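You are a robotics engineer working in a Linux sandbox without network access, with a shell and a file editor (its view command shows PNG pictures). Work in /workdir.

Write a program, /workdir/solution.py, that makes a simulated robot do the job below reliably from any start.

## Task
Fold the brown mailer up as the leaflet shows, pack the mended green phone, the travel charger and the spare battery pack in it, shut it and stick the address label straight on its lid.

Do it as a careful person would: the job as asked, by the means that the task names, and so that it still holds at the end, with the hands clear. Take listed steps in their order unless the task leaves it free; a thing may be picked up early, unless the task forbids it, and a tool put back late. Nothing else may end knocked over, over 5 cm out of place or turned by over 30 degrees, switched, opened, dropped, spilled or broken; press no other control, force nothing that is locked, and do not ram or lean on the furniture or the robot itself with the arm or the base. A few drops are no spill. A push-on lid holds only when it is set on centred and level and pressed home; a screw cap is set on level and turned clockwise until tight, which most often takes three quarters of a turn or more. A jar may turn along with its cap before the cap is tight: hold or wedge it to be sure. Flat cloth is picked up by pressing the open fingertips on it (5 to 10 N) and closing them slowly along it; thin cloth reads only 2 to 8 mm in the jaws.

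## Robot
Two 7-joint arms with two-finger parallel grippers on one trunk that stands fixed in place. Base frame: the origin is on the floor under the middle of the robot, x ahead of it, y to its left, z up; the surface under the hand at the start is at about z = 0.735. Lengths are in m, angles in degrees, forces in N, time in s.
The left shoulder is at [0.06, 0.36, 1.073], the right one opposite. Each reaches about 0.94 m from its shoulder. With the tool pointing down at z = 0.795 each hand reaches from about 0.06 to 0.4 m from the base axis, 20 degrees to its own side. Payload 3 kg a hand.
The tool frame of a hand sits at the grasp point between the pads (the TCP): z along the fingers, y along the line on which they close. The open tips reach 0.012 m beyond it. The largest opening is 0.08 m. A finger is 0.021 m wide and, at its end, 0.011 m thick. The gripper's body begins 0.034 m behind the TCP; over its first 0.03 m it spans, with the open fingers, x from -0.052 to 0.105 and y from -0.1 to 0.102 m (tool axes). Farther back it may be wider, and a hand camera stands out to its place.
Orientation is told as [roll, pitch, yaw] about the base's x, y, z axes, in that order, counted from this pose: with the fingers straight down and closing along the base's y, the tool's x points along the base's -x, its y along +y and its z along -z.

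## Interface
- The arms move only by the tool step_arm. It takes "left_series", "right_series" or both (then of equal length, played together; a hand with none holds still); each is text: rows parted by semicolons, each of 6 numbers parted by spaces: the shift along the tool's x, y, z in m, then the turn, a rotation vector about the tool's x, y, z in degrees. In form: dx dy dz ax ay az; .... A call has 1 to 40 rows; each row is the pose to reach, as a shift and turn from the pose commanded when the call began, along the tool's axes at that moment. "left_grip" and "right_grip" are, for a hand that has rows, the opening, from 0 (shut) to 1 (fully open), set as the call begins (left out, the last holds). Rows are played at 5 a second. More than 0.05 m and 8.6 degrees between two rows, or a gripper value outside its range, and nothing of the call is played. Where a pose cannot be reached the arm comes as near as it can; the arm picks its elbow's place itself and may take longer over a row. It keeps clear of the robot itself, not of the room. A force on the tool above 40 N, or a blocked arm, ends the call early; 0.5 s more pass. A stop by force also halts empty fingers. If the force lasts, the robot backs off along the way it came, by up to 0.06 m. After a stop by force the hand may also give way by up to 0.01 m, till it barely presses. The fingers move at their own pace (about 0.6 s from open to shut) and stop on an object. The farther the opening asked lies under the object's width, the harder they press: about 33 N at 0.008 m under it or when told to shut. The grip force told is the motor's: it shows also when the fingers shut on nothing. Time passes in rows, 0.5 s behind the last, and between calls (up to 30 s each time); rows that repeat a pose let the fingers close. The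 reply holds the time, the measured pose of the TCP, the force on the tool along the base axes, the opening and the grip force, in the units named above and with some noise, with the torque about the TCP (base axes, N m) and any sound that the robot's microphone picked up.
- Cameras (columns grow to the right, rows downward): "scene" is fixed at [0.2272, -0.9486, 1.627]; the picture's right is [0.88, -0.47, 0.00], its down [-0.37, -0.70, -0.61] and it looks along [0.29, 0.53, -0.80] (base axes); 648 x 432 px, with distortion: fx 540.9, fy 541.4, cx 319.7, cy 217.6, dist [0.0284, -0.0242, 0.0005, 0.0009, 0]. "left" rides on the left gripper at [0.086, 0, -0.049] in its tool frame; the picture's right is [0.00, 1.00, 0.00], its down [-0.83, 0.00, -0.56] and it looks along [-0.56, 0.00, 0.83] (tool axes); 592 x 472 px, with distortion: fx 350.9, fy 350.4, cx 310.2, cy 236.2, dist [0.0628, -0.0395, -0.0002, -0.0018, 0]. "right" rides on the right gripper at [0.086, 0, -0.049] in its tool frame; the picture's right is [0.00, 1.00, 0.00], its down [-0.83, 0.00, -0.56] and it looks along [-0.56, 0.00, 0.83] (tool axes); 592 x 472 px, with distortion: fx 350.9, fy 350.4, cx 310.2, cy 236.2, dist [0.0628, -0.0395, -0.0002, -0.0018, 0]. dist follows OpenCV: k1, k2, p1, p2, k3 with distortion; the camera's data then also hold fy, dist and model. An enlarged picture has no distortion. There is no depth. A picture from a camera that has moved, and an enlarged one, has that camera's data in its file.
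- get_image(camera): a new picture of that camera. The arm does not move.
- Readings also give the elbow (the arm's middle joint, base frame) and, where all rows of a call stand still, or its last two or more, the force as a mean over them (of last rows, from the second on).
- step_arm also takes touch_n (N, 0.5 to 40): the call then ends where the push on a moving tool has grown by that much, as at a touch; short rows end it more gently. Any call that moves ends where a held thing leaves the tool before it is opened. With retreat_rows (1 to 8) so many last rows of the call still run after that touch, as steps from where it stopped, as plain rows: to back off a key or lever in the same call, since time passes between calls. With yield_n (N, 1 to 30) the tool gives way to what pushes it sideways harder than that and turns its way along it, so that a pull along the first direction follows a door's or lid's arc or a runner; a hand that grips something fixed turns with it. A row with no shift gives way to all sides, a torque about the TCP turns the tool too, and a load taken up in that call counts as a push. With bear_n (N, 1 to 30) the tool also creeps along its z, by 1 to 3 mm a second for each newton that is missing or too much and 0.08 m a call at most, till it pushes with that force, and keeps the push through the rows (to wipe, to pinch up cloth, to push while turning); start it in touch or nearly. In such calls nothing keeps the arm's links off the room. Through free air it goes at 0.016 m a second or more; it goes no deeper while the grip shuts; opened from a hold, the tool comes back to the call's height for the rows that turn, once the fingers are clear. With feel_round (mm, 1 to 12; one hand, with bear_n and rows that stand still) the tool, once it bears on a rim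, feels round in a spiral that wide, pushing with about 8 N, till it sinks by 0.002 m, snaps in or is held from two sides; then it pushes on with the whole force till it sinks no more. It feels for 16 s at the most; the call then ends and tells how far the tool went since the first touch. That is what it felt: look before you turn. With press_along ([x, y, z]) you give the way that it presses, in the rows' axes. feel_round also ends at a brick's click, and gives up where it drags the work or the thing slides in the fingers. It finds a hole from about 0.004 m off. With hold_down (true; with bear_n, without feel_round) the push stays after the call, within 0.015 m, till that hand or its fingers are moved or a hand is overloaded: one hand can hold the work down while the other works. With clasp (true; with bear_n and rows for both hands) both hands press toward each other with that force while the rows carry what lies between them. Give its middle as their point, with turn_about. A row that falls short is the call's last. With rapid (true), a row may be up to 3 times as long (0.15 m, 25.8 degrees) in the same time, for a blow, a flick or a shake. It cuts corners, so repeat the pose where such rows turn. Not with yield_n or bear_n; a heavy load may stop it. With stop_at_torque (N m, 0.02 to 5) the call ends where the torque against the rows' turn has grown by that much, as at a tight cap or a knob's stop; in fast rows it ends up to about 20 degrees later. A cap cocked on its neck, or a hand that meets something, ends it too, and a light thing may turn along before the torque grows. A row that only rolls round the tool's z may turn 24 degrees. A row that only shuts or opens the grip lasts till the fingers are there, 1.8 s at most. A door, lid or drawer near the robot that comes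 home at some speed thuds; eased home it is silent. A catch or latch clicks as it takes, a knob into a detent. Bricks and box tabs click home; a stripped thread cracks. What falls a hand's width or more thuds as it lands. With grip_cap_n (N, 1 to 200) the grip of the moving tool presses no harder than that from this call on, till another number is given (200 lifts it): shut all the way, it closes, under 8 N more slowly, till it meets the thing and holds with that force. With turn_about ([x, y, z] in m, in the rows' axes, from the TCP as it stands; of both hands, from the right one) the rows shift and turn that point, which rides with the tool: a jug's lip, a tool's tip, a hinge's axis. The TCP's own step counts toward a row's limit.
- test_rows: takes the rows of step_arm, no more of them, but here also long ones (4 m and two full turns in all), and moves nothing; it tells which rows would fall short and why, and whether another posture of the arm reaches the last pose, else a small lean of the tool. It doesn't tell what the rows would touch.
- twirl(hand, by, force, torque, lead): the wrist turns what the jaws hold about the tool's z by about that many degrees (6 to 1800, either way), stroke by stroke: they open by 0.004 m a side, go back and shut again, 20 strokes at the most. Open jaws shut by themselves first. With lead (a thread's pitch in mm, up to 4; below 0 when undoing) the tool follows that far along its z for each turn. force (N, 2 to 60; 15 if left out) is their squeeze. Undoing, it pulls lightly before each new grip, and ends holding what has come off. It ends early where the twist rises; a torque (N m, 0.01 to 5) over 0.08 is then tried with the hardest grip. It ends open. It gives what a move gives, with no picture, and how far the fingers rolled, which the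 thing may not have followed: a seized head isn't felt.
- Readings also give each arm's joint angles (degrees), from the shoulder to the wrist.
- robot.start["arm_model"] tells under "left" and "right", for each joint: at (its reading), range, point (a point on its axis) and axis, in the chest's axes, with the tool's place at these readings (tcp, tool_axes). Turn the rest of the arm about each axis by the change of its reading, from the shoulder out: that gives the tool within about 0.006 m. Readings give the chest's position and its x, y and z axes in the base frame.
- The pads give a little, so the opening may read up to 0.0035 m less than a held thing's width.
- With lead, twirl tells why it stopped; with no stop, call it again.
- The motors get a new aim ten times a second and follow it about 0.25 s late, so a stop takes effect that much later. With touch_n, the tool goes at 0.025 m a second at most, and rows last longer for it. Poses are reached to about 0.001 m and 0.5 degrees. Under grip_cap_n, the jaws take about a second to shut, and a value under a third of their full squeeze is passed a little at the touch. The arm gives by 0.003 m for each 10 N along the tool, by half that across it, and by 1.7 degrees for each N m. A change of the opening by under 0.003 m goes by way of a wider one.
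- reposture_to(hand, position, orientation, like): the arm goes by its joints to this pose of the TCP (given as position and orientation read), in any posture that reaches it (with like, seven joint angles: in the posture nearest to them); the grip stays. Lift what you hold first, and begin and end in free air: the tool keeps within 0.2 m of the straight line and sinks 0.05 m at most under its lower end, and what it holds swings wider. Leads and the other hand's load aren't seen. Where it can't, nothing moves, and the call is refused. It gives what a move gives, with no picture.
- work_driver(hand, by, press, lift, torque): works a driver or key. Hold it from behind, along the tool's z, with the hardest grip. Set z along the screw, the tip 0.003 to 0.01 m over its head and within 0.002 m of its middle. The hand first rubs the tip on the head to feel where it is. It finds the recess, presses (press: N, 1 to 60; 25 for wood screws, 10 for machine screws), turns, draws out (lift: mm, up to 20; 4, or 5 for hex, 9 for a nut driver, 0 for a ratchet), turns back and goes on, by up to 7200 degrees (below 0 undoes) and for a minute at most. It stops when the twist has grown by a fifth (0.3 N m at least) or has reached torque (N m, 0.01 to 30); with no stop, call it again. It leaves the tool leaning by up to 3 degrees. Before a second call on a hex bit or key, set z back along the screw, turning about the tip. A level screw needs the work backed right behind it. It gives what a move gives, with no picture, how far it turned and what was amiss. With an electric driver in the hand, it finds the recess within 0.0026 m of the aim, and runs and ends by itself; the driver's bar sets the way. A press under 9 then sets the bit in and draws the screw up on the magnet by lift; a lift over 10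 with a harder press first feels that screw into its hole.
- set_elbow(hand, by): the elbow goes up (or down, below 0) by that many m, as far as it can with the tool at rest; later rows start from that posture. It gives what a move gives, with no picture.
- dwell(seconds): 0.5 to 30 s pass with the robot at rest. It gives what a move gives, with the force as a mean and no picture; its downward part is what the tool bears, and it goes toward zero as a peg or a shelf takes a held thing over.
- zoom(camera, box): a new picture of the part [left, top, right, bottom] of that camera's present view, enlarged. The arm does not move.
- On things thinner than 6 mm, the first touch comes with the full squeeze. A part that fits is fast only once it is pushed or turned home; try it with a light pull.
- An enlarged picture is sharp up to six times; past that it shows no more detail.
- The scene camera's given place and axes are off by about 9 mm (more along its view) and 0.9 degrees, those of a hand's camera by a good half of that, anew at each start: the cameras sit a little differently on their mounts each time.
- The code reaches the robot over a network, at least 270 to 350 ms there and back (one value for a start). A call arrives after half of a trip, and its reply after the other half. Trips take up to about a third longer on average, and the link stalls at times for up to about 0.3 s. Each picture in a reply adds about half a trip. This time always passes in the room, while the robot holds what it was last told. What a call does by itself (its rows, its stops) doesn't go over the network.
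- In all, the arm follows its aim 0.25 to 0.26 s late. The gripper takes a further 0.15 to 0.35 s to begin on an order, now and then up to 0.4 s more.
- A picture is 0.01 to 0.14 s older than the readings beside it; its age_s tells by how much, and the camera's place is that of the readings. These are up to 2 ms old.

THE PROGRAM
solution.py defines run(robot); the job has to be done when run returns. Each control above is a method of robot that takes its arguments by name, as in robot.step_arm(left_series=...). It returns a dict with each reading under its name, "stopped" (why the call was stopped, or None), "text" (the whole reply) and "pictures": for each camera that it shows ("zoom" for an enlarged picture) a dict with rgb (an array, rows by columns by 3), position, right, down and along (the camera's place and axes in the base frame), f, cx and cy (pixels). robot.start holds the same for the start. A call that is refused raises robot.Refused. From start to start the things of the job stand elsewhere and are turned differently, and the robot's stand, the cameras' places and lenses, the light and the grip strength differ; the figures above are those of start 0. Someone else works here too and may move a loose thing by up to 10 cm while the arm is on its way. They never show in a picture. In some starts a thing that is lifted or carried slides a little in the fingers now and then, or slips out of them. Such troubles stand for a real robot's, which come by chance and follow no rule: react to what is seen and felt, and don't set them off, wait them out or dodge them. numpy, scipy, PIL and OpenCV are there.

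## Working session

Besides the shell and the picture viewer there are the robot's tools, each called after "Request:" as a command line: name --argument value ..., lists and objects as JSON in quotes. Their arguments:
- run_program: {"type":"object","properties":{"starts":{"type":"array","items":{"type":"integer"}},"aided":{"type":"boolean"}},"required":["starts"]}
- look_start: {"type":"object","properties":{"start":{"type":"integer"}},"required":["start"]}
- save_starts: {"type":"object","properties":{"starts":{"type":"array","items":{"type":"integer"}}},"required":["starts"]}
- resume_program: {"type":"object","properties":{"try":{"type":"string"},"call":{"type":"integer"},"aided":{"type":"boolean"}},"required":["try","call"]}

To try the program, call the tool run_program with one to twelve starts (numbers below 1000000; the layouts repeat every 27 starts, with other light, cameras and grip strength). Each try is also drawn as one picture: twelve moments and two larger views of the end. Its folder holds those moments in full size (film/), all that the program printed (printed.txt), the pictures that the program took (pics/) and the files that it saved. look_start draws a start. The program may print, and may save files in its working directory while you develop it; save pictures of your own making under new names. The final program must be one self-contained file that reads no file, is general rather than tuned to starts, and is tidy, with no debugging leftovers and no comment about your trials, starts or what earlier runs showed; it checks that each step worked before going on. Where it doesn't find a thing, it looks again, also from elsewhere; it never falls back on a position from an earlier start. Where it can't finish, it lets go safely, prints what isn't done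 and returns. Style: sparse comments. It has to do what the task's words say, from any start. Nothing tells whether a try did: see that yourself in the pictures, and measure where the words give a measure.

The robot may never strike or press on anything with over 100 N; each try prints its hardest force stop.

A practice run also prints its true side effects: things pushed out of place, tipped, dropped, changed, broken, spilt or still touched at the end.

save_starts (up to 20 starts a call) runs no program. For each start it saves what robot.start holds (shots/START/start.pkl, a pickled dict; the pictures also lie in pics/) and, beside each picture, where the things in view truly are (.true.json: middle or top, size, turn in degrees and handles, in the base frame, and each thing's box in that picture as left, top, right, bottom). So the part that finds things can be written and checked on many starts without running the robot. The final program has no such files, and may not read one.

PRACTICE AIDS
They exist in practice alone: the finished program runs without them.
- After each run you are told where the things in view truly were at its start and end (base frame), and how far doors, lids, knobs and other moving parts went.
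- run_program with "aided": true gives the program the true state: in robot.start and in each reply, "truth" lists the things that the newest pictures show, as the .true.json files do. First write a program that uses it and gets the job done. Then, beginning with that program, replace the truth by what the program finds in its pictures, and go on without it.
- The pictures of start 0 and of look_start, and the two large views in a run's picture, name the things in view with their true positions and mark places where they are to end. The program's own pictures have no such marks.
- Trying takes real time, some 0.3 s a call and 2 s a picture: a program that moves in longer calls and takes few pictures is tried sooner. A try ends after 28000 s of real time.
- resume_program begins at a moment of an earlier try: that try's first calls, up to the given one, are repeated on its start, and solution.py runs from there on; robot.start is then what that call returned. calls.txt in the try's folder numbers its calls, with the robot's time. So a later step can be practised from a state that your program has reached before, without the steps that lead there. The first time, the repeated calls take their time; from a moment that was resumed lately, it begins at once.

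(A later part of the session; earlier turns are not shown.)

```bash
cd /workdir && cat dev/fold.py
```

```text
TIP,BACK,LABEL=12,11,810.3
def heading(a): return np.array([cos(a),sin(a),0.])
def lean(d,t,x=None):
    """Tool axes with the wrist leaning by t toward heading d and the camera toward heading x."""
    return rot(heading(d+90),t)@frame(-UP,x=heading(d if x is None else x))
def drop(R,w=0):
    """How far the fingers reach below the TCP."""
    return TIP*-R[2,2]+9*abs(R[2,0])+(w/2+10)*abs(R[2,1])
def against(P,n,R,w=0):
    """The TCP at which a fingertip touches the point P of a face whose outward normal is n."""
    q=np.tanh(6*R.T@n)
    return P-R@[-9*q[0],-(w/2+10)*q[1],TIP]
def span(a,b,step): return np.linspace(a,b,int(np.ceil(abs(b-a)/step))+1)
STROKES=dict(back=([-32,15,35,52,90,120,150],(-16,9,24,40,77,77,77),(36,34,33,31,30,30,30),(-4,6,10,11,9,9,9),(46,41,39,37,33,30,38),(14,11,15,24,26,24,21)),
    low=([-30,40,88],(55,30,20),(28,30,32),(0,0,0),(43,42,37),(5,5,7)),
    high=([25,90,120,155],(90,)*4,(10,19,19,19),(0,)*4,(46,32,27,33),(25,27,27,27)))
def ear_pose(g,stroke,e,w=0):
    """The pose that has pushed an ear of side g to the angle e, touching it low so that its wall stays up."""
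    keys=STROKES[stroke]; k=1 if stroke=='back' else -1
    a,t,u,r,z=[np.interp(e,keys[0],v) for v in keys[1:]]
    R=Rz(-a)@rot(X,-u)@lean(0,t); Q=rot(X,-k*6); H=vec(90,k*51.3,0)
    along=Q@vec(cos(e),-k*sin(e),0); n=Q@vec(sin(e),k*cos(e),0)
    tip=np.array([(x,y,TIP) for x in(-9,9) for y in((w/2,w/2+10) if w else(-10,10))])*[1,np.sign(heading(90-a)@R[:,1]),1]@R.T
    p=np.linalg.solve([n,along,UP],[n@H+1.5-(tip@n).min(),along@(H-tip.mean(0))+r,z-tip[:,2].min()])
    return p*[g,1,1],R*np.outer([g,1,1],[1,g,1])
class Fold:
    def __init__(s,robot):
        s.b=Bot(robot); s.sc=robot.start['pictures'].get('scene') if 'pictures' in robot.start else None
        if s.sc is None: s.sc=s.b.pic('scene',show=False)
        s.place(vec(560,-400,CARD),np.eye(3)); s.top=150; s.braced=None; s.unsure={}; s.finished=set()
    def place(s,c,M): s.c,s.M=s.b.ref=np.array(c,float),M
    def T(s,p,R): return s.c+s.M@p,s.M@R
    def at(s,h): return s.M.T@(s.b.pose(h)[0]-s.c)
    def aim(s,h): return s.M.T@(s.b.cmd[h][0]-s.c),s.M.T@s.b.cmd[h][1]
    def F(s,h): return s.M.T@s.b.force(h)
    def via(s,h,poses,**kw): return s.b.via(h,[s.T(p,R) for p,R in poses],**kw)
    def go(s,h,p,R=None,**kw): return s.via(h,[(p,s.aim(h)[1] if R is None else R)],**kw)
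    def shift(s,h,d,**kw): return s.b.shift(h,s.M@d,**kw)
    def touch(s,h,d,*a): return s.b.touch(h,s.M@d,*a)
    def rise(s,h):
        p=s.aim(h)[0]
        if p[2]<s.top-5: s.go(h,vec(p[0],p[1],s.top),soft=True)
    def fly(s,h,p,R,*ahead,grip=None,then=()):
        s.rise(h)
        s.b.fly(h,[s.T(*w) for w in((vec(p[0],p[1],max(p[2],s.top)),R),(p,R))+ahead]+list(then))
        if p[2]<s.top: s.go(h,p,R,grip=grip)
    def rep(s,tag,*pts,half=60,fit=False):
        seen={}
        for P in pts:
            u,v=project(s.sc,s.c+s.M@vec(*P)); hh=half*2/3
            u=np.clip(u,half,648-half); v=np.clip(v,hh,432-hh)
            s.b.pic('scene',[u-half,v-hh,u+half,v+hh],show=False); seen.update(s.b.truth)
        new={short(k):t['now'] for k,t in seen.items() if 'now' in t}; m=seen.get('brown mailer')
        print('>>',tag,' '.join('%s=%.0f'%kv for kv in sorted(new.items()) if abs(kv[1])>2.9 and not(kv[0] in('RFE','RBE') and -14<kv[1]<0)),m and (m['centre'],m['yaw'],m['tilt']))
        return seen
    def creep(s,h,poses,**kw):
        """A slow move through what should be free air."""
        if s.via(h,poses,step=8,touch_n=6,**kw): raise Trouble('a finger met something')
    def hold(s,h,p,R,grip=70):
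        """Holds the mailer down at p, without dragging it sideways."""
        b=s.b; p=vec(*p)+UP*(drop(R,grip)+9)
        s.go(h,p+UP*min(60,s.aim(h)[0][2]-p[2]),R,grip=grip,hold=1); s.creep(h,[(p,R)],hold=1)
        if not b.touch(h,-UP*18): raise Trouble('nothing under the fingers')
        b.bear(h,24); b.bear(h,30,b.force(h)*[1,1,0]/2.4)
    def let_go(s,h,up=15):
        b=s.b; b.holder=None; b.sync(h); b.shift(h,UP*(up+22),step=14); b.sync(h)
    def level(s,h,z,tol=.5):
        for i in range(3):
            d=z-s.at(h)[2]
            if abs(d)<tol or d<0 and s.F(h)[2]>4: break
            s.shift(h,UP*d*.8,hold=2,step=2)
    def pry(s,h,H,U,L,R,ang,pushes):
        """Lifts a flat panel's edge by friction. H: a point of its hinge, U: outward, L: its length."""
        P=lambda u,z:H+(u+BACK)*U+(z+TIP)*UP
        for attempt in range(3):
            s.via(h,[(P(L+7,25),R),(P(L+6,5),R),(P(L+6,2.5),R)],grip=0,hold=3)
            s.level(h,TIP-.3)
            for i in range(2):
                s.touch(h,-U*((s.at(h)-P(L-6,0))@U),2.5,1)
                if (s.at(h)-P(L,0))@U<3.5: break
            if s.at(h)[2]>TIP-.3: s.shift(h,U*2.5,hold=1); s.level(h,TIP-.8)
            for push in pushes:
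                for i in range(5):
                    d=push-s.F(h)@U
                    if d<.15*push: break
                    s.shift(h,-U*min(d/2.6,3),step=1,hold=2)
                if push<pushes[-1]: s.shift(h,UP*3.5,step=.7,hold=2)
            p0=s.aim(h)[0]; off=U*((s.at(h)-P(L,0))@U+.5); arc=lambda a:p0+L*(U*(cos(a)-1)+UP*sin(a))
            s.via(h,[(arc(a),R) for a in 57/L*np.array([.6,1.5,2.7,4,5.5])],hold=1)
            s.via(h,[(arc(a),R) for a in span(420/L,ang,130/L)],hold=2)
            held=s.F(h)@U>1
            s.rep('!'*int(abs(H[0])>100)+'pried %s'%held,H+U*L*.4+UP*20)
            s.via(h,[(P(0,0)+off+U*(L*cos(a)+1+(ang-a)*.3)+UP*(L*sin(a)+1),R) for a in span(ang*.9,ang*.1,500/L)])
            if held or len(pushes)>1: return off
        raise Trouble('panel would not lift')
    def crease(s,h,pose,k,goal):
        """Presses a long wall over, till the fingertip's place tells that it lies at the goal angle."""
        a=goal-6
        s.via(h,[pose(v) for v in span(132,a,2)],hold=2)
        for i in range(5):
            R=s.M.T@s.b.pose(h)[1]; tip=s.at(h)+R[:,2]*TIP
            edge=max((tip+R[:,j]*d for j,w in((0,10),(1,10.5)) for d in(-w,w)),key=lambda p:-k*p[1])
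            now=181.6-np.degrees(np.arctan2(edge[2],51.3-k*edge[1])); print('   wall %.1f'%now)
            if now>goal-.8 or norm(s.F(h))>32: break
            a+=min(goal-now,4); s.via(h,[pose(a)],step=1.5,hold=2)
    def front_wall(s):
        h,g='left','right'; H=vec(55,-51.3,0); U=-Y; L=60.4
        R=lean(0,0); RH=lean(122,28)
        s.fly(h,H+U*80+UP*150,R,(H+U*80,R),(H-U*30+UP*40,R)); s.fly(g,vec(-38,20,150),RH,(vec(-38,20,15),RH)); s.hold(g,(-38,20,0),RH)
        off=s.pry(h,H,U,L,R,42,[11]) if s.box.get('FW',0)<14 else U*0
        s.let_go(g); s.hold(g,(-45,150,0),RH)
        P=lambda u,z:H+off+(u+BACK)*U+(z+TIP)*UP
        def arc(a):
            if a<=90: return P(L*cos(a)+1.5*sin(a)-np.interp(a,[15,30,60,90],[1,3,1,0]),L*sin(a)-np.interp(a,[15,45,90],[9,10,10]))
            r=np.interp(a,[90,120],[50,55]); return P(r*cos(a)+1.5*sin(a),r*sin(a)-1.5*cos(a))
        s.via(h,[(arc(15)+U*6,R)]+[(arc(a),R) for a in span(15,130,4)])
        s.crease(h,lambda a:(arc(a),R),-1,151); s.rep('FW bent',(0,-30,20))
        s.b.sync(h)
        s.via(h,[(arc(a),R) for a in span(135,80,12)]+[(arc(80)+UP*40,R)])
        s.let_go(g,100); s.box.update(FW=85,LFE=-10,RFE=-10)
    def back_wall(s):
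        h,g='right','left'; U=Y
        R=lean(0,0,0); RH=lean(-58,28)
        wait=lambda:s.fly(h,vec(-42,285,150),R,(vec(-42,285,10),R),(vec(-15,285,20),lean(90,30)))
        wait()
        s.fly(g,vec(48,135,130),RH,(vec(48,135,20),RH),(vec(170,0,20),lean(-25,28))); s.hold(g,(48,135,0),RH)
        s.confirm(); wait()
        s.pry(h,vec(-42,212.2,0),U,54.8,R,52,[11]); s.rep('flap rest',(0,200,20)); s.box['TF']=26
        s.shift(h,vec(0,15,10))
        RH=lean(-25,28); s.let_go(g,30); s.go(g,vec(170,0,60),RH); s.hold(g,(170,0,0),RH,grip=60); s.braced=s.b.pose(g)[0]; s.way_out=vec(175,0,80)
        s.swing_back_wall()
    def swing_back_wall(s):
        h='right'; H=vec(-15,51.3,0); U=Y
        def touching(a,r,t):
            R=lean(90,t); return H+(U*cos(a)+UP*sin(a))*r+(U*sin(a)-UP*cos(a))*1.5-R@vec(-10,0,TIP),R
        flap=lambda a:touching(a,np.interp(a,[5,15,30,115],[204,200,197,192]),np.interp(a,[3,10,25,45,80,115],[28,32,40,50,50,35]))
        pose=lambda a:touching(a,np.interp(a,[40,60,77,90,105,120,150],[150,145,128,98,56,54,55]),np.interp(a,[40,77,90,105,150],[56,55,46,32,10]))
        p,R=flap(4); p[2]=drop(R)+4.5
        s.via(h,[(p+U*24+UP*10,R),(p+U*22+UP*2,R),(p+U*18,R),(p+U*9,R),(p,R)]+[flap(a) for a in span(5.5,20,1.5)]); s.rep('BW 20',(0,130,20),half=90)
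        s.via(h,[flap(a) for a in span(22,70,3)]); s.rep('!BW 70',(0,70,80),half=90)
        s.via(h,[flap(a) for a in span(73,115,3)]); s.rep('!BW 115',(0,30,80),half=90)
        s.via(h,[flap(a) for a in span(108,42,7)]+[pose(40)]); s.rep('!BW 40',(0,70,80),half=90)
        s.via(h,[pose(a) for a in span(44,77,4)]+[pose(a) for a in span(79,105,2)]); s.rep('!BW 105',(0,30,80))
        s.via(h,[pose(a) for a in span(108,130,3)])
        s.crease(h,pose,1,151); s.rep('BW bent',(0,0,20))
        s.b.sync(h)
        s.via(h,[pose(a) for a in span(135,105,6)]+[(pose(105)[0]+U*d,lean(90,32)) for d in(10,20,35,60)])
        s.top=290; s.box.update(BW=88,L=2,TF=26,LBE=-10,RBE=-10); s.rep('BW rest',(0,30,60),half=90)
    def turn_box(s,c,yaw):
        """Slides the mailer to another place by its front wall."""
        h='right'; b=s.b; c=np.r_[c,CARD]; now=s.box['yaw']; d=turn_of(yaw-now); options=[]; wall=s.box['FW']
        under=s.box.get('BW',0)>30
        for x,cam,turn in itertools.product((-32,32),(0,180),(d,d-360*np.sign(d))[:1+(abs(d)>120)]):
            R=lean(-90,5,cam); p=vec(x,-51.3-48*cos(wall),47.8); steps=np.linspace(0,1,int(max(abs(turn)/4,norm(c-s.c)/12))+2)
            way=[(p+vec(0,-y*under,z),lean(-90,5+t*under,cam)) for y,z,t in((45,70,0),(22,40,10),(5,14,7),(0,0,0))]
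            slide=[(s.c+(c-s.c)*k+Rz(now+turn*k)@p,Rz(now+turn*k)@R) for k in steps]
            path=[s.T(way[0][0]+UP*(s.top-118),way[0][1]),s.T(*way[0])]+slide[::6]+[(c+Rz(yaw)@(way[0][0]+UP*z),Rz(yaw)@way[0][1]) for z in(0,s.top-118)]
            options.append((b.posture(h,path)[0][0]-abs(turn)/60+3*(x*cos(cam)>0),way,slide,path))
        _,way,slide,path=max(options,key=lambda o:o[0]); s.rise(h); b.fly(h,path); s.go(h,*way[0],grip=40); s.creep(h,way[1:],hold=1)
        b.shift(h,0,grip=0,hold=4)
        if not .5<b.width(h)<14: raise Trouble('nothing between the fingers')
        s.carrying=1; b.via(h,slide[1:],hold=1,loose=True); s.believe({**s.box,'x':c[0],'y':c[1],'yaw':yaw}); s.carrying=0
        b.shift(h,0,grip=40,hold=3); s.via(h,way[-2::-1],step=20)
    def ears(s,g):
        h='right'; k='LR'[g>0]
        W=60 if g<0 else 46; back=lambda e,w=W:ear_pose(g,'back',e,w); low=lambda e:ear_pose(g,'low',e); high=lambda e:ear_pose(g,'high',e)
        p,R=back(-27,76)
        s.fly(h,p+vec(g*70,0,60),R,(p,R),back(50),back(150),low(0),high(150),(vec(g*235,-22,12),high(150)[1]),grip=76)
        s.via(h,[(p+vec(g*35,0,8),R),(p+vec(g*10,0,2),R),(p,R)]); s.rep('back ear start',(g*90,30,30),half=45)
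        s.via(h,[back(e,76) for e in span(-27,2,6)]); s.via(h,[back(e) for e in span(10,156,6)],grip=W,hold=1,soft=True); s.rep('back ear bent',(g*90,30,30),half=45)
        p,R=back(85)
        s.via(h,[back(e) for e in span(145,85,12)]+[(p-R[:,2]*45,R),(vec(g*135,-95,100),low(-30)[1])]); s.rep('back ear rest',(g*70,50,30),half=45)
        p,R=low(-30)
        s.via(h,[(p+vec(g*15,-10,50),R)],grip=0,hold=2)
        s.via(h,[(p+vec(0,-3,8),R),(p,R)]+[low(e) for e in span(-30,82,7)]); s.rep('front ear 88',(g*90,-30,30),half=45)
        p,R=high(25)
        s.via(h,[low(e) for e in (70,50,30)]+[(p+vec(g*12,-8,8),R),(p,R)]); s.rep('front ear between',(g*90,-30,30),half=45)
        s.via(h,[high(e) for e in span(25,100,7)],hold=1); s.rep('front ear 100',(g*90,-30,30),half=45)
        s.via(h,[high(e) for e in span(105,155,7)],hold=1); s.rep('front ear bent',(g*90,-30,30),half=45)
        s.via(h,[high(e) for e in span(145,90,12)]+[(high(90)[0]+vec(g*15,0,d),R) for d in(0,55)]); s.rep('front ear rest',(g*90,-30,30),(g*70,50,30),half=45)
        s.box.update({k+'FE':85,k+'BE':85})
    def walls(s,tag): s.rep(tag,(0,0,30),half=45)
    def square_up(s,g):
        h='right'; R=lean(-90,18 if g<0 else 8); x=g*50
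        s.via(h,[(vec(g*130,-100,70),R),(vec(x,-100,52),R),(vec(x,-80,56),R),(vec(x,-63,56),R)],hold=1); s.walls('FW pushed')
        s.via(h,[(vec(x,-70,56),R),(vec(x,-85,60),R),(vec(x,-85,260),R),(vec(x,125,260),R),(vec(x,125,200),R),(vec(x,70,202),R),(vec(x,45,202),R),(vec(x,25,202),R)],hold=1); s.walls('BW pushed')
        s.via(h,[(vec(x,35,205),R),(vec(x,50,215),R),(vec(x,60,260),R),(vec(g*230,-20,260),R)]); s.walls('squared')
    def side(s,g,flat):
        k='LR'[g>0]
        h='right'; U=X*g; H=vec(g*93.2,-10,0); L=126.2; tilt=20 if g<0 else 4; R=lean(0,0,-90); R1=lean(-90,tilt)
        s.fly(h,vec(g*245,-24,140),R,(vec(g*230,-24,12),R),(vec(g*85,-10,110),R1),(vec(g*90,-10,35),R1))
        if flat: s.pry(h,vec(g*158,-24,0),U,61.4,R,46,[4.5,8]); s.shift(h,vec(g*10,0,20)); s.rep('!side pried',(g*150,0,10),half=45)
        if g<0: s.square_up(g)
        P=lambda u,z,w=0:H+(u+BACK+w/2)*U+(z+TIP)*UP
        def arc(k):
            ow,curl,d,low,out,fwd=[np.interp(k,[0,10,20,30,40,50],v) for v in((0,0,24,50,74,92),(13,35,35,35,32,28),(0,0,0,3,16,24),(9,9,9,7,0,0),(10,16,26,26,12,0),(0,0,0,4,14,20))]
            a=ow+curl; E=H+U*(63*cos(ow)+(63-d)*cos(a)+d/16*sin(a))+UP*(63*sin(ow)+(63-d)*sin(a)-d/16*cos(a))
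            Q=rot(Y,g*out)@lean(-90,fwd*tilt/20)
            return E+rot(Y,g*out)@(U*BACK+UP*(TIP-low)),Q
        p,Q=arc(0)
        s.via(h,[(p+U*10+UP*45,Q),(p+U*9+UP*8,Q),(p+U*7+UP*1,Q)]+[arc(k) for k in span(0,20,1.2)]); s.rep('side 24',(g*150,0,30))
        s.via(h,[arc(k) for k in span(21,50,1.2)]); s.rep('side up',(g*90,0,50)); s.walls('')
        R=R1
        def over(f,w):
            u=-3.3-40*sin(f)+5.5*cos(f); z=61+40*cos(f)+5.5*sin(f)
            return P(u,z,w)
        s.via(h,[(over(f,0),R) for f in span(30,45,5)]); s.rep('side 45',(g*90,0,50)); s.walls('')
        for w in(20,40,60): s.go(h,over(45,w),grip=w,hold=1)
        s.via(h,[(over(f,60),R) for f in span(50,95,5)]); s.rep('side 95',(g*90,0,50)); s.walls('')
        mid=lambda w,z:H+U*(2.3-w/2)+UP*(z+TIP)
        for w,z in((52,53),(44,45),(44,33),(34,31)): s.go(h,mid(w,z),grip=w,hold=1,step=4,soft=True)
        s.rep('side rolled',(g*90,0,30),half=45)
    def lock(s,g):
        h='right'; tilt=20 if g<0 else 4; R=lean(-90,tilt)
        mid=lambda w,z:vec(g*(95.5-w/2),-10,z+TIP)
        seat=63.6-34*cos(tilt)+21*sin(tilt)
        for attempt in range(4):
            for i in range(3):
                if not s.go(h,mid(11,seat-6),grip=0,hold=5,step=4,soft=True,grip_cap_n=200): break
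            if s.b.width(h)<5: raise Trouble('the wall is not between the fingers')
            stop=s.go(h,mid(11,seat-23),step=2,hold=2,soft=True,grip_cap_n=(10,13,8,11)[attempt]); s.rep('side pressed',(g*90,0,30),half=45)
            if not stop and s.F(h)[2]<31: s.shift(h,UP*max(-4,(s.F(h)[2]-34)/3.1),step=1,hold=2,soft=True); s.rep('side pressed',(g*90,0,30),half=45)
            s.go(h,mid(11,seat-15),grip=15,hold=2,step=4,soft=True,grip_cap_n=200)
            s.go(h,mid(11,seat-25),step=2,soft=True,touch_n=24); s.rep('side home',(g*90,0,30),half=45)
            if s.b.clicks: break
        else: raise Trouble('no click')
        s.shift(h,-R[:,2]*12,step=3); s.shift(h,-R[:,2]*68); s.rep('!side rest',(g*90,0,30),half=45)
    def lid_back(s):
        h='right'; R=lean(-90,12)
        P=lambda a:(vec(55,51.3+94*sin(a)-1.5,61+94*cos(a))-R@vec(-9,0,TIP),R)
        s.via(h,[(vec(75,-30,170),R),P(-8)]+[P(a) for a in span(0,80,5)],grip=0,hold=2); s.rep('lid back',(0,60,80))
        s.via(h,[P(a) for a in span(70,20,10)]+[(vec(75,40,220),R)]); s.rep('lid rest',(0,60,80)); s.box['L']=-36; s.top=240
    def lid_frame(s,tilt): return vec(0,51.3+61*cos(s.box['BW']),61*sin(s.box['BW'])),rot(X,tilt)
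    def fork(s,g,tilt,angle,back=0):
        H,Q=s.lid_frame(tilt); d=90-90*g-g*angle; R=rot(X,max(tilt,tilt*.3))@lean(d,32,d)
        return H+Q@(vec(g*82,0,59)+heading(d)*38)-R[:,2]*back,R
    def straddle(s,g,tilt,u,v):
        H,Q=s.lid_frame(tilt); R=Q@lean(90-90*g,72,270-90*g)
        return H+Q@vec(g*(82-u),v,56)-R[:,2]*TIP,R
    def wings(s):
        T=8; rest=s.box['BW']-90+s.box['L']
        for g,h in((1,'right'),(-1,'left')):
            t=rest if g>0 else T
            s.fly(h,*s.fork(g,t,0,70),s.fork(g,T,0),s.fork(g,T,40),s.fork(g,T,80),grip=60)
            s.go(h,*s.fork(g,t,0,70),grip=60); s.creep(h,[s.fork(g,t,0)],hold=1); s.shift(h,UP*0,grip=16 if g>0 else 6,hold=3,loose=True)
            if g>0:
                s.via(h,[s.fork(g,a,0) for a in span(t,T,5)],hold=1,loose=True); s.shift(h,UP*0,grip=0,hold=3,loose=True)
                if s.b.width(h)<1.2: raise Trouble('the wing is not between the fingers')
                s.box['L']=T+90-s.box['BW']; s.keep({}); shot=s.snap(); s.tell('held %s'%s.measure([shot],{}),shot)
            s.rep('wing held',(0,50,110),half=70)
        for g,h in((-1,'left'),(1,'right')):
            s.via(h,[s.fork(g,T,a) for a in span(0,80,6)],grip=6,hold=2,loose=True); s.rep('wing turned',(g*82,50,110),half=50)
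            s.via(h,[s.fork(g,T,a) for a in span(74,36,6)],loose=True)
            s.via(h,[s.fork(g,T,36),s.fork(g,T,36,45)],grip=24,loose=True); s.rep('wing free',(g*82,50,110),half=50)
            s.via(h,[s.fork(g,T,10,130)]); p,R=s.straddle(g,T,-130,0)
            s.b.fly(h,[s.T(*w) for w in((p+UP*50,R),s.straddle(g,T,-52,16),s.straddle(g,T,28,-2))])
            s.via(h,[s.straddle(g,T,-75,12),s.straddle(g,T,-52,16)],grip=46,hold=1)
            s.via(h,[s.straddle(g,T,u,v) for u,v in((-35,13),(-10,-1),(10,-3),(28,-3))],step=6,hold=1,loose=True); s.rep('wing pushed',(g*82,50,110),half=50)
            s.go(h,*s.straddle(g,T,28,-2),grip=0,grip_cap_n=12,step=2,hold=6,loose=True); s.rep('wing squeezed',(g*82,50,110),half=50)
        s.unsqueeze('right',1,T)
    def unsqueeze(s,h,g,T):
        s.go(h,*s.straddle(g,T,28,-8),grip=40,grip_cap_n=200,hold=2,loose=True)
        s.via(h,[s.straddle(g,T,-10,-8),s.straddle(g,T,-60,3)],step=12,loose=True); s.rep('wing rest',(g*82,50,110),half=50)
    def corner(s,tilt,deep,cam,x=25):
        H,Q=s.lid_frame(tilt); R=Q@rot(X,-36)@lean(0,0,cam)
        return H+Q@vec(x,0,100)+R[:,2]*(deep-TIP),R
    def shut(s):
        h='right'; T=8; W=40; cam=0; D=25
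        s.shift(h,vec(30,-20,60)); s.top=270; s.box.update(LLW=92,RLW=92); s.inspect(RLW=(0,120))
        s.fly(h,*s.corner(T,-60,cam),s.corner(T,D,cam),s.corner(66,D,cam),(vec(25,-20,75),lean(90,10,cam)),grip=W)
        s.via(h,[s.corner(T,-35,cam)],grip=W); s.via(h,[s.corner(T,D,cam)],step=5,hold=2,loose=True); s.rep('flap folded',(0,30,130),half=70)
        s.unsqueeze('left',-1,T); s.shift('left',vec(-30,0,60))
        for a,e in((T,24),(24,45),(45,66)):
            s.via(h,[s.corner(t,D,cam) for t in span(a,e,2)],hold=1,loose=True); s.rep('lid %d'%e,(0,0,80),half=60)
        def press(tilt):
            H,Q=s.lid_frame(tilt); R=rot(X,np.interp(tilt,[66,78,90],[30,0,-5]))@lean(0,0,cam)
            return H+Q@vec(25,1.5,69)-R@vec(0,W/2*np.sign(R[1,1]),TIP),R
        s.via(h,[press(t) for t in span(67,80,1.5)],hold=1,loose=True); s.rep('lid 80',(0,0,60),half=50)
        for force in(15,10,6):
            s.via(h,[press(t) for t in span(82,96,2) if press(t)[0][2]<s.aim(h)[0][2]+.1],hold=2,soft=True,touch_n=force); s.rep('lid 90',(0,0,60),half=50)
            if s.at(h)[2]<77: s.finished.add('lid'); break
        s.shift(h,UP*60,step=15); s.rep('lid rest',(0,0,60),half=50)
    def take_label(s,L,yaw):
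        h='left'; b=s.b; F=heading(yaw); R=frame(F*cos(42)-UP*sin(42),x=np.cross(UP,F)); P=lambda d,z:(L+F*(d-40)+UP*z,R)
        b.fly(h,[P(-50,60),P(0,8),P(-35,100),s.T(*s.label_pose(0,90)),s.T(*s.label_pose(1))])
        b.go(h,*P(-25,8),grip=34); b.exact(h,*P(1,7)); b.shift(h,0,grip=0,hold=5,soft=True)
        b.via(h,[P(-7,21),P(-30,62)],step=4,loose=True); b.via(h,[P(-35,100)],loose=True)
    def label_pose(s,k,up=0):
        """k runs from 0, with the label's far end on the lid, to 1, with all but the held end laid down."""
        R=frame(Y*cos(42)-UP*sin(42),x=-X); back,high=[np.interp(k,[0,.25,.5,.75,1],v) for v in((49,57,63,67,68),(50,39,28,18,10))]
        return vec(0,40+61*cos(s.box['BW'])-back,62+high+up)-R[:,2]*TIP,R
    def lay_label(s):
        h,g='left','right'; RG=lean(60,52); tip=lambda z:vec(2,27,62+z+drop(RG,0))-RG[:,2]*TIP*[1,1,0]
        s.via(h,[s.label_pose(0,90),s.label_pose(0,22)],step=25,loose=True); s.glance(); s.park_right()
        s.via(h,[s.label_pose(0,22),s.label_pose(0,12)],step=15,loose=True); s.b.exact(h,*s.T(*s.label_pose(0,6))); s.rep('label over',(0,0,70),half=50); print(s.b.truth.get('address label'))
        for k in(0,.25,.5,.75,1): s.via(h,[s.label_pose(k)],step=3,hold=1,loose=True)
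        s.rep('label laid',(0,0,70),half=50); aside=tip(0)+vec(130,40,80)
        s.b.fly(g,[s.T(aside,RG),s.T(tip(0),RG)])
        s.via(g,[(tip(30)+vec(40,40,0),RG),(tip(6),RG)],grip=0,hold=1); s.shift(g,-UP*10,step=2,hold=2); s.rep('label pinned',(0,0,70),half=50)
        p,R=s.label_pose(1)
        s.go(h,p+R[:,1]*np.sign(R[2,1])*4,grip=9,hold=2,loose=True)
        s.shift(h,-Y*14+UP*2,step=2,loose=True); s.shift(h,-Y*20+UP*6,step=3,loose=True); s.rep('label left',(0,0,70),half=50); print(s.b.truth.get('address label'))
        s.go(g,tip(15),step=5); s.via(g,[(tip(30)+vec(40,40,0),RG),(aside,RG)],soft=True)
        s.shift(h,vec(-40,0,70),soft=True); s.shift(h,vec(-120,20,30),soft=True)
    def press_label(s):
        h='right'; R=lean(0,0,0); s.fly(h,vec(-17,28,100),R,grip=0)
        s.via(h,[(vec(x,y,62+TIP+dz+.045*(y-50)),R) for y in(28,0,-28) for x in(-17,17) for dz in(6,0,-3,-3,6)],step=8); s.shift(h,UP*60); s.rep('label pressed',(0,0,70),half=50); print(s.b.truth.get('address label'))
    def push_box(s,far):
        """Slides the shut box toward its left end."""
        h='right'; R=lean(0,0,0); s.fly(h,vec(118,0,110),R,(vec(118,0,36),R),(vec(100-far,0,36),R),grip=64)
        s.creep(h,[(vec(118,0,36),R)]); s.go(h,vec(105-far,0,36),step=6,hold=1,touch_n=15); s.shift(h,X*10); s.shift(h,UP*70)
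        x,y,_=s.c-s.M@X*far; s.believe({**s.box,'x':x,'y':y})
    def push_phone(s):
        """Slides the phone to the back wall, out of the tuck flap's way."""
        h='right'; R=lean(0,0,-90); s.fly(h,vec(0,-36,90),R,(vec(0,-36,38),R),grip=40)
        if not s.go(h,vec(0,-36,38.5),step=6,hold=1,touch_n=4): s.go(h,vec(0,-13,38.5),step=3,hold=1,touch_n=8); s.shift(h,-Y*8,step=4)
        s.shift(h,UP*60,step=15)
```

```bash
cd /workdir && cat dev/job.py
```

```text
CAMERA=vec(86,0,-49)
MOUNT={h:{(h,i):v for i,v in enumerate((.5,.5,.5,5,5,10))} for h in HANDS}
SHOULDER=60-360j
def view(P,a,off,far):
    """The pose that has the camera look at P from heading a, off degrees from the vertical."""
    R=lean(a+180,26-off,a); return P+far*(heading(a)*sin(off)+UP*cos(off))-R@CAMERA,R
def flat(p): return complex(p[0],p[1])
class Watch(Fold):
    def __init__(s,robot):
        super().__init__(robot); s.box={}; s.items={}; s.mat=None; s.label=None; s.doubted=0; s.b.room=s.room
    def room(s,balls):
        """How far the balls of an arm stay from the leaflet, the label feeder and the mailer."""
        P,r=balls[:,:3],balls[:,3]; high=P[:,2]-TABLE
        if s.mat is None: return (high-r).min()
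        leaflet=np.maximum((s.mat[0]+225-P[:,0])*cos(25)+high*sin(25),high-275)
        feeder=np.maximum(s.mat[1]+255-P[:,1],high-85)
        box=np.maximum(np.linalg.norm((P-s.c)[:,:2],axis=1)-150,high-s.top+75)
        return (np.min([leaflet,feeder,box,high-25],axis=0)-r).min()
    def snap(s,camera='right'):
        b=s.b; b.r.dwell(seconds=.5)
        return Shot(camera,b.pic(camera),np.vstack([shadow(b.chain[h],b.joints(h),b.width(h)) for h in HANDS]))
    def look(s,P,headings,off,far):
        b=s.b; s.rise('right'); options=[]
        for more in(0,12,24):
            for a in headings:
                pose=view(P,a,off+more,far); options.append((b.posture('right',[pose])[0][0],pose))
                if options[-1][0]>3: b.fly('right',[pose]); return s.snap()
        b.fly('right',[max(options,key=lambda o:o[0])[1]]); return s.snap()
    def believe(s,box): s.box=box; s.place(vec(box['x'],box['y'],CARD),Rz(box['yaw']))
    def survey(s):
        """Finds the flat blank, and by it the true mounting of the camera."""
        for x,y in((580,-400),(560,-500),(600,-300),(500,-400),(660,-400)):
            shots=[s.look(vec(x,y,MAT),(180,-135),15,480)]
            box=refine(shots,search(shots,dict(x=x-20,y=y-10,yaw=0),190,178,10),POSE)
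            print('first',support(shots,box))
            if support(shots,box)[0]<.45: continue
            s.believe(box); middle=s.c+s.M@vec(0,60,0)
            shots+=[s.look(middle,*v) for v in(((180,-150),30,380),((180,-150),10,260),((105,135),15,400),((-80,-110),15,400))]
            box=refine(shots,box,POSE|MOUNT['right'],(8,6,4,2,1,1))
            print('cal',[support([shot],box) for shot in shots])
            if min(support([shot],box)[0] for shot in shots)>.65: break
        else: raise Trouble('the mailer is not to be seen')
        s.believe(box); card=s.c+grid((0,60,0),(70,150),10)@s.M.T
        box['card']=np.median(np.vstack([rgb[seen] for rgb,seen in(shot.top_view(card,box) for shot in shots)]),axis=0)
        s.mat=find_mat(shots,box); s.tell('survey')
    def match_arms(s):
        """The two arms read their places a little differently: finds by how much."""
        b=s.b; to=vec(60,360,CARD)-s.c; P=s.c+unit(to)*max(60,norm(to)-690); shots=[]; s.park_right()
        for a,far in((125,380),(125,230),(60,300),(190,300),(-130,330)):
            pose=view(P,a,26,far)
            if b.posture('left',[pose])[0][0]>0: b.fly('left',[pose]); shots.append(s.snap('left'))
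        box=refine(shots,s.box,POSE|MOUNT['left'],(8,6,4,2,1,1)); offset=vec(box['x'],box['y'],CARD)-s.c
        print('>> LEFT',len(shots),offset,support(shots,box))
        if len(shots)>2 and norm(offset)<7: b.offset['left']=offset; b.sync('left')
        s.finished.add('match')
    def park_right(s): s.rise('right'); s.b.fly('right',[(vec(480,-600,1050),R0)])
    def measure(s,shots,unknown):
        box=fit_mailer(shots,s.box,unknown)
        if box: s.believe(box)
        return bool(box)
    def inspect(s,**unknown):
        """Looks at the mailer from above, and from more sides if that doesn't do."""
        yaw=s.box['yaw']; low=s.box.get('BW',0)<30; middle=s.c+s.M@(vec(0,55,0) if low else vec(0,5,40)); shots=[]; s.keep(unknown)
        best=yaw+(180 if 'LFE' in unknown else 0 if 'RFE' in unknown else -90); pull=.7*(best==yaw-90)
        sides=[180,-135,135] if low else sorted((-45,-75,-105,-135,180,150,120),key=lambda a:abs(turn_of(a-best))+abs(turn_of(a+135))*pull)
        for k,far in enumerate((400 if low else 340,440,500)):
            shots=shots[-1:]+[s.look(middle,sides[k:]+sides[:k],18,far)]
            if s.measure(shots,unknown) or(k and s.measure(shots[-1:],unknown)): return s.tell('inspect',shots[-1])
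            if s.tell('BAD',shots[-1]): return
        raise Trouble('the mailer is not to be seen')
    def confirm(s):
        """Checks that the mailer was still in its place when a hand came down on it."""
        c,yaw=s.c,s.box['yaw']; s.inspect()
        if norm(s.c-c)>9 or abs(turn_of(s.box['yaw']-yaw))>5: raise Trouble('the mailer has moved')
    def glance(s):
        """Looks at the mailer past the left hand, and goes by that only if it has plainly moved."""
        shot=s.look(s.c+UP*40,[s.box['yaw']+a for a in(0,30,-30,60)],32,340); s.keep({}); box=fit_mailer([shot],s.box,{})
        if box and(np.hypot(box['x']-s.c[0],box['y']-s.c[1])>5 or abs(turn_of(box['yaw']-s.box['yaw']))>2): s.believe(box)
        print('   glance',box and(vec(box['x'],box['y'],box['yaw'])-vec(s.box['x'],s.box['y'],s.box['yaw']))); s.tell('glance',shot)
    def on_bench(s,x,y):
        x,y=vec(x,y)-s.mat
        return -235<x<(330 if y<-200 else 220) and -700<y<255
    def seen(s,shot,kind,P,half=260):
        found=[f[1:] for f in spot(shot,s.box,kind,(P[0],P[1],TABLE+SIZES[kind][2]),(half,half)) if s.on_bench(*f[1:3])]
        return vec(*found[0]) if found else None
    def still_there(s,kind):
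        x,y,yaw=s.items[kind]; w,l,high=SIZES[kind]
        rgb,seen=s.snap().top_view(vec(x,y,TABLE+high+2)+grid((0,0,0),(w/2+12,l/2+12),1)@Rz(yaw).T,s.box)
        mask=np.zeros(seen.shape,np.uint8); cv2.drawContours(mask,outlines(coloured(kind,rgb,s.box)|~seen,11,5),-1,1,-1)
        print('   hover %.2f'%mask[14:-14,14:-14].mean(),'%.2f'%seen[14:-14,14:-14].mean())
        if mask[14:-14,14:-14].mean()>.7 or abs(s.doubted-complex(x,y))<6: return True
        s.doubted=complex(x,y); return False
    def find(s,kind):
        """Looks closely at a thing where it was last seen, else searches the bench for it."""
        for x,y in((0,-370),(0,-100),(-110,-470),(130,-330),(60,-500),(0,100),(0,-300)):
            for close in range(2):
                if s.items.get(kind) is None: break
                P=np.r_[s.items[kind][:2],TABLE]; out=np.angle(flat(P)-SHOULDER,True)
                s.items[kind]=s.seen(s.look(P,(out-90,out-130,out+180,out+120),4,max(250,s.top+20)),kind,P,170)
                if s.items[kind] is not None and norm((s.items[kind]-P)[:2])<45: s.tell_item(kind); return s.items[kind]
            P=np.r_[s.mat+(x,y),TABLE]; s.items[kind]=s.seen(s.look(P,(180,-120),12,430),kind,P)
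        raise Trouble('the %s is not to be seen'%kind)
    def find_things(s):
        P=np.r_[s.mat+(10,-370),TABLE]; shot=s.look(P,(180,-120),12,430)
        s.items={kind:s.seen(shot,kind,P) for kind in('battery','charger','phone')}
        for kind,pose in list(s.items.items()):
            if pose is None: s.find(kind)
    def find_label(s):
        for x,y,far in((-60,325,280),(-20,325,380),(-110,300,380),(40,350,380)):
            P=np.r_[s.mat+(x,y),LABEL]; found=spot(s.look(P,(215,240,180),20,far),s.box,'label',P,(170,110))
            if found:
                s.label=vec(*found[0][1:3],LABEL),(found[0][3]+180)%180-90; s.tell_item('label'); return
        raise Trouble('the label is not to be seen')
class Job(Watch):
    def achieve(s,what,act,done,tries=3):
        """Repeats a step, which ends with a look, till it has worked."""
        print('>> STEP',what,'at time',s.b.last['time'])
        for attempt in range(tries):
            try: act()
            except Trouble as why:
                print('>> TROUBLE',why); s.retreat(); s.inspect(**s.unsure)
            if done(): s.unsure={}; return
            print('>> AGAIN',what)
        raise Trouble(what)
    def check(s): s.inspect(**s.unsure)
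    def retreat(s):
        b=s.b; s.braced=b.holder=None
        for h in('right','left'):
            b.sync(h)
            if s.at(h)[2]<s.top-5:
                b.shift(h,0,grip=min(80,b.width(h)+14),hold=3,soft=True,grip_cap_n=200)
                b.shift(h,-b.cmd[h][1][:,2]*50,step=12,soft=True,loose=True); b.shift(h,UP*(s.top-s.at(h)[2]),soft=True,loose=True)
        s.park_left()
    def unbrace(s):
        if s.braced is not None: s.let_go('left',0); s.go('left',s.way_out); s.braced=None
    def park_left(s):
        s.unbrace(); s.rise('left')
        if s.b.pose('left')[0][1]<200: s.b.fly('left',[(vec(430,250,1030),R0)])
    def surface(s,p,reach):
        """The highest ground within reach of a point."""
        if s.box.get('BW',0)<30 and s.blank_gap(p)<reach: return CARD+1.5
        return MAT if (np.abs(p[:2]-s.mat)<vec(220,240)+reach).all() else TABLE
    def blank_gap(s,p):
        x,y,_=s.M.T@(np.r_[p[:2],0]-s.c)
        return -max(cv2.pointPolygonTest(np.float32(panel[3]),(x,y),True) for panel in PANELS.values())
    def finger_gap(s,kind,p,R,w):
        """How far the open fingers stay from the other things."""
        tips=np.array([p+R@vec(x,g*(w/2+y),TIP) for g in(-1,1) for x in(-11,0,11) for y in(0,12)])*[1,1,0]; gaps=[30]
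        for other,pose in s.items.items():
            if other!=kind and pose is not None:
                half=vec(SIZES[other][0],SIZES[other][1]+34*(other=='charger'),99)/2
                gaps.append(box_dist((tips-np.r_[pose[:2],0])@Rz(pose[2]),-half,half).min())
        return min(gaps)
    def carry_thing(s,kind,path,w,bare):
        """Takes a thing at the second pose of the path, and lets go of it at the last."""
        h='right'; b=s.b; p,R=path[1]; s.rise(h); b.fly(h,path)
        b.via(h,[(p+UP*85,R),(p+UP*40,R)],grip=min(80,w+20),hold=1); b.sync(h)
        if not s.still_there(kind): raise Trouble('it has moved')
        if b.go(h,p,touch_n=9,step=8): raise Trouble('a finger met something')
        b.shift(h,0,grip=0,hold=5,grip_cap_n=200)
        if abs(b.width(h)-w)>5: raise Trouble('missed')
        def carry(poses):
            why=b.via(h,poses,step=22,ang=6,hold=2,soft=True)
            if b.width(h)<w-8: s.items[kind][:2]=b.pose(h)[0][:2]; raise Trouble('it has slipped')
            return why
        def set_down(goal,force):
            b.sync(h); b.go(h,np.r_[goal[:2],b.cmd[h][0][2]],hold=1,soft=True)
            b.go(h,goal+UP*15,step=6,soft=True,touch_n=7) or b.go(h,goal,step=4,hold=2,soft=True,touch_n=force)
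            return '' if b.pose(h)[0][2]<goal[2]+12 else 'something is in its place'
        why=carry([(p+UP*12,R)]) or carry(path[2:-1]) or set_down(path[-1][0],7 if bare else 20)
        if why:
            here,Q=b.cmd[h]; way=path[2:-1-(not bare)]; k=int(np.argmin([norm((q-here)[:2]) for q,_ in way]))
            carry([(np.r_[here[:2],way[k][0][2]],Q)]+way[k::-1]+[(p+UP*30,R)]); set_down(p-UP*4,7)
        b.shift(h,0,grip=w+(16 if bare or why else 7),hold=3,soft=True); b.shift(h,-b.cmd[h][1][:,2]*70+UP*20,loose=True)
        if why: raise Trouble(why)
    def in_the_way(s,kind):
        p=s.items[kind]; r=np.hypot(*SIZES[kind][:2])/2; R=lean(0,0,p[2]+90)
        return (p[1]+r>s.clear_line() or s.blank_gap(p)<r+20 or abs(flat(p)-SHOULDER)>765
                or s.finger_gap(kind,np.r_[p[:2],TABLE],R,SIZES[kind][0]+20)<4)
    def clear_line(s): return min(s.station('left side')[0][1],s.station('right side')[0][1])-290
    def free_place(s,kind):
        r=np.hypot(*SIZES[kind][:2])/2; others=[flat(p) for k,p in s.items.items() if k!=kind]
        def room(p):
            x,y=p[:2]-s.mat; far=abs(flat(p)-SHOULDER)
            return min(s.clear_line()-p[1]-r,x+232-r,y+640-r,max(110-x,y+540)-r,745-far,s.blank_gap(p)-r-45,*(abs(flat(p)-o)-112 for o in others))
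        places=grid(np.r_[s.mat+(-20,-470),TABLE],(160,140),20).reshape(-1,3)
        return max(places,key=lambda p:min(room(p),12)-abs(flat(p)-flat(s.mat)+480j)/60)
    def set_aside(s,kind):
        *c,yaw=s.find(kind); c=vec(*c,0); goal=s.free_place(kind); options=[]; b=s.b
        for w,axis in((SIZES[kind][0],yaw),(SIZES[kind][1],yaw+90))[:1+(kind=='battery')]:
            for cam in(axis+90,axis-90):
                for t in(0,)if abs(flat(c)-SHOULDER)<750 else(0,15,30):
                    R=lean(cam,t*np.sign((SHOULDER-flat(c)).conjugate().__mul__(phasor(cam)).real),cam)
                    low=s.surface(c,36)+3+drop(R); p=c+UP*low; end=goal*[1,1,0]+UP*(low-6)
                    for turn in(0,turn_of(180-cam)):
                        way=[(p+(end-p)*k*[1,1,0]+UP*42,Rz(turn*k)@R) for k in np.linspace(0,1,7)]
                        path=[(p+UP*(s.top-10),R),(p,R)]+way+[(end,way[-1][1])]
                        options.append((min(b.posture('right',path)[0][0],10)+3*min(s.finger_gap(kind,p,R,w+20),8)-t/10-abs(turn)/60-w/10,path,w,turn))
        _,path,w,turn=max(options,key=lambda o:o[0])
        s.carry_thing(kind,path,w,True); s.items[kind]=vec(*goal[:2],yaw+turn)
    def clear_bench(s):
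        failed=None; moved=[]
        for attempt in range(10):
            kinds=[k for k in s.items if s.in_the_way(k) and(k not in moved or s.blank_gap(s.items[k])<60)]
            if not kinds: return
            kinds=[k for k in kinds if k!=failed] or kinds
            kind=max(kinds,key=lambda k:s.finger_gap(k,np.r_[s.items[k][:2],TABLE],lean(0,0,s.items[k][2]+90),SIZES[k][0]+20))
            try: s.set_aside(kind); moved.append(kind)
            except Trouble as why: print('>> TROUBLE',why); s.retreat(); s.find(kind); failed=kind
        if any(s.blank_gap(p)<20 for p in s.items.values()): raise Trouble('a thing still lies on the mailer')
    def station(s,name):
        """Where the mailer has to stand for a step, so that both arms reach it, clear of the leaflet and the feeder."""
        x,y=s.mat
        if name=='front':
            y=min(y+45,-245); return vec(min(np.clip(x-110,420,570),115+np.sqrt(805**2-(365-y)**2)),y),185
        if name=='back':
            x=min(x-42,635); return vec(x,np.clip(y+90,-275+max(0,x-560)*.45,-235)),np.interp(x,[500,630],[172,152])
        if name=='left side': return vec(np.clip(x+30,495,545),min(y-55,-360)),78
        if name=='right side': return vec(np.clip(x+45,535,600),-395),-80
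        return vec(max(510,x-150),-340),-85
    def stands_at(s,name,slack=1):
        c,yaw=s.station(name); return np.hypot(norm(c-s.c[:2])/18,turn_of(yaw-s.box['yaw'])/10)<slack
    def push_blank(s):
        h='right'; b=s.b; mat=flat(s.mat); feeder=flat(s.label[0]+heading(s.label[1])*43); things=[(flat(p),np.hypot(*SIZES[k][:2])/2) for k,p in s.items.items()]
        def gap_to(P,c,x,y): return np.maximum(abs((P-c).real)-x,abs((P-c).imag)-y)
        def blank_room(C,E):
            P=C[...,None]+E[...,None]*HULL
            free=np.min([gap_to(P,mat+330,105,200)-15,gap_to(P,feeder,64,62)-18]+[abs(P-c)-r-18 for c,r in things],axis=0).min(-1)
            return np.minimum(free,(C+E*WEIGHT-mat).real+185)
        def finger_room(P):
            far=abs(P-SHOULDER)
            return np.min([far-340,765-far,gap_to(P,mat+330,105,290)-55,np.maximum(gap_to(P,feeder,190,185),gap_to(P,feeder,185,125))]+[abs(P-c)-r-22 for c,r in things],axis=0)
        goal,yaw=s.station('front'); c,e=flat(s.c),phasor(s.box['yaw'])
        point,normal,far=plan_push((c,e),(flat(goal),phasor(yaw)),blank_room,finger_room)
        shift,turn=pushed(point,normal,np.r_[0,span(0,far,5)]); edge=c+e*(shift+turn*point); normal=e*turn*normal; edge[0]-=normal[0]*9
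        options=[]
        for cam in(180,-135,135,-90):
            n=normal/phasor(cam); P=edge-normal*(10.5*abs(n.real)+11*abs(n.imag)-1); R=lean(0,0,cam)
            way=[vec(p.real,p.imag,0) for p in P]; path=[(way[0]+UP*(CARD+s.top),R)]+[(p+UP*750,R) for p in way[::4]+way[-1:]]
            hand=np.vstack([np.c_[p+HAND_BALLS[:,:3]@R.T,HAND_BALLS[:,3]] for p,R in path[1:]])
            clear=np.minimum(gap_to(hand[:,:2]@[1,1j],feeder,64,62),gap_to(hand[:,:2]@[1,1j],mat+345,105,200))-hand[:,3]
            options.append((min(b.posture(h,path)[0][0],10)+min(clear.min(),25),way,path))
        _,way,path=max(options,key=lambda o:o[0]); s.rise(h); b.fly(h,path)
        ground=lambda ps:MAT if (np.abs(np.array(ps)[:,:2]-s.mat)<vec(240,260)).all(1).any() else TABLE
        b.go(h,way[0]+UP*(MAT+TIP+14),grip=0,hold=2); b.sync(h)
        z=ground(way[:9])+TIP+1.2
        if b.go(h,way[0]+UP*z,touch_n=5,step=3,hold=1) and b.pose(h)[0][2]>z+1: raise Trouble('a finger met something')
        for k in range(1,len(way),8):
            z=ground(way[k-1:k+8])+TIP+1.2; s.level(h,z-CARD,.5); z=b.cmd[h][0][2]
            if b.via(h,[(p+UP*z,path[0][1]) for p in way[k:k+8]],hold=1,soft=True) or b.force(h)[2]>5: break
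            now=c+e*shift[:k+8][-1]; s.believe({**s.box,'x':now.real,'y':now.imag,'yaw':np.angle(e*turn[:k+8][-1],True)})
        back=-normal[-1]*4; b.shift(h,vec(back.real,back.imag,4),soft=True); b.shift(h,UP*40); b.sync(h)
        print('   expect',s.c[:2],'%.0f'%s.box['yaw'])
    def align(s):
        for attempt in range(14):
            if s.stands_at('front'): return
            try: s.push_blank()
            except Trouble as why: print('>> TROUBLE',why); s.retreat()
            s.inspect()
        if not s.stands_at('front',2): raise Trouble('the mailer would not slide')
    def bring(s,name):
        for attempt in range(4):
            if s.stands_at(name,.8): return
            s.park_left(); s.turn_box(*s.station(name)); s.inspect()
        if not s.stands_at(name,2): raise Trouble('the mailer would not follow')
    def brace(s,g):
        """The left hand holds the box down on the side away from the work."""
        p,R,grip,above=(vec(168,0,0),lean(0,30,180),60,vec(168,0,120)) if g<0 else(vec(-91,-41,63),lean(198,34,198),0,vec(-120,-50,130))
        if s.braced is not None and norm(s.T(p,R)[0]-s.braced)<5: s.b.sync('left'); return s.b.bear('left')
        s.unbrace(); s.fly('left',above,R,(p+UP*20,R),grip=grip); s.hold('left',p,R,grip=grip)
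        s.confirm(); s.braced=s.T(p,R)[0]; s.way_out=above
    def raise_front(s):
        if s.box.get('FW',0)<25: s.align()
        if 'match' not in s.finished: s.match_arms(); s.park_left(); s.inspect(); s.align()
        s.unsure=dict(FW=(0,94)); s.front_wall(); s.park_left(); s.check()
    def raise_back(s):
        s.bring('back'); s.unsure=dict(BW=(0,97)); s.back_wall(); s.park_left(); s.check()
    def fold_ears(s,g):
        k='LR'[g>0]; s.bring('right side' if g>0 else 'left side'); s.brace(g)
        s.unsure={k+'BE':(-15,120),k+'FE':(-15,120)}; s.ears(g); s.check()
    def raise_side(s,g):
        k='LR'[g>0]; hinges={k+'OW':90,k+'WT':89,k+'IW':91}
        s.brace(g); s.unsure={k:(0,110) for k in hinges}; s.b.clicks=0
        try: s.side(g,sum(s.box.get(k,0) for k in hinges)<30); s.lock(g)
        finally:
            if s.b.clicks: s.finished.add(k); s.box.update(hinges); s.unsure={}
        s.check()
    def open_lid(s):
        s.brace(1); s.unsure=dict(L=(-70,10)); s.lid_back(); s.park_left(); s.check()
    def pack(s,kind):
        s.bring('packing'); *c,yaw=s.find(kind); c=vec(*c,0); w=SIZES[kind][0]; options=[]
        low,p,R=dict(battery=(6,vec(27,11,31),lean(0,0,-90)),charger=(7,vec(-23,6,31),lean(0,0,-90)),phone=(2,vec(0,4,44),lean(-90,15,0)))[kind]
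        p,R=s.T(p,R); c[2]=s.surface(c,36)+TIP+low; up,over=[np.r_[v[:2],CARD+170] for v in(c,p)]
        for cam in(90,-90):
            Rc=lean(0,0,yaw+cam); d=turn_of(rotvec(R@Rc.T)[2])
            for turn in(d,d-360*np.sign(d)):
                way=[(up+(over-up)*k,Rz(turn*k)@Rc) for k in np.linspace(0,1,int(abs(turn)/40)+3)]
                path=[(up+UP*(s.top-170),Rc),(c,Rc)]+way+[(over,R),(p+UP*58,R),(p,R)]
                if abs(turn)<290: options.append((s.b.posture('right',path)[0][0]-abs(turn)/60,path))
        s.carry_thing(kind,max(options,key=lambda o:o[0])[1],w,False); s.items[kind]=np.r_[p[:2],0]; s.check()
        if kind=='phone': s.push_phone(); s.check()
    def packed(s,kind):
        shot=s.look(s.c+UP*20,[s.box['yaw']-a for a in(90,60,120)],10,300)
        mask=thing_mask(shot,s.box,kind,s.c+grid((0,2,38 if kind=='phone' else 20),(82,48),1)@s.M.T)
        area=max([cv2.contourArea(c) for c in outlines(mask,9,11)],default=0)
        print('   packed',kind,area); s.tell_item(kind)
        return area>.4*np.prod(SIZES[kind][:2])
    def close_lid(s):
        if max(s.box.get('LLW',0),s.box.get('RLW',0))>40: raise GiveUp('the lid does not go home')
        s.bring('packing'); s.unsure=dict(L=(-60,105),LLW=(-20,120),RLW=(-20,120)); s.wings(); s.shut(); s.top=150; s.park_left()
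        s.box.update(L=94,TF=85,LLW=103,RLW=94); s.unsure=dict(L=(60,100)); s.check()
    def stick_label(s):
        for attempt in range(3):
            far=min(-275,s.mat[1]+120)-s.c[1]
            if far>15: s.push_box(min(far,110)); s.inspect()
        s.find_label(); s.park_right(); s.take_label(*s.label); s.lay_label(); s.park_left(); s.press_label(); s.inspect()
    def labelled(s):
        shot=s.look(s.c+UP*60,[s.box['yaw']-a for a in(90,60,120)],5,260)
        for _,x,y,yaw in spot(shot,s.box,'label',s.c+UP*61,(110,110)):
            at=s.M.T@(vec(x,y,0)-s.c); skew=(yaw-s.box['yaw']+45)%90-45; print('   label at',at[:2],'%.1f'%skew)
            if abs(at[0])<50 and abs(at[1])<15 and abs(skew)<6: return True
        return False
    def steps(s):
        def prepare(): s.park_left(); s.survey(); s.find_label(); s.find_things(); s.clear_bench(); s.inspect(); s.finished.add('survey')
        angle=lambda k:s.box.get(k,0)
        yield 'finding the things',prepare,lambda:'survey' in s.finished
        yield 'raising the front wall',s.raise_front,lambda:angle('FW')>74
        yield 'raising the back wall',s.raise_back,lambda:angle('BW')>76
        for g,k,name in((-1,'L','left'),(1,'R','right')):
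            yield 'folding the %s ears in'%name,lambda:s.fold_ears(g),lambda:min(angle(k+'FE'),angle(k+'BE'))>62
            yield 'locking the %s wall'%name,lambda:s.raise_side(g),lambda:k in s.finished
        yield 'bending the lid back',s.open_lid,lambda:angle('L')<-24
        for kind in('battery','charger','phone'): yield 'packing the '+kind,lambda:s.pack(kind),lambda:s.packed(kind)
        yield 'shutting the lid',s.close_lid,lambda:'lid' in s.finished and angle('BW')+angle('L')>168
        yield 'sticking the label on',s.stick_label,s.labelled
```

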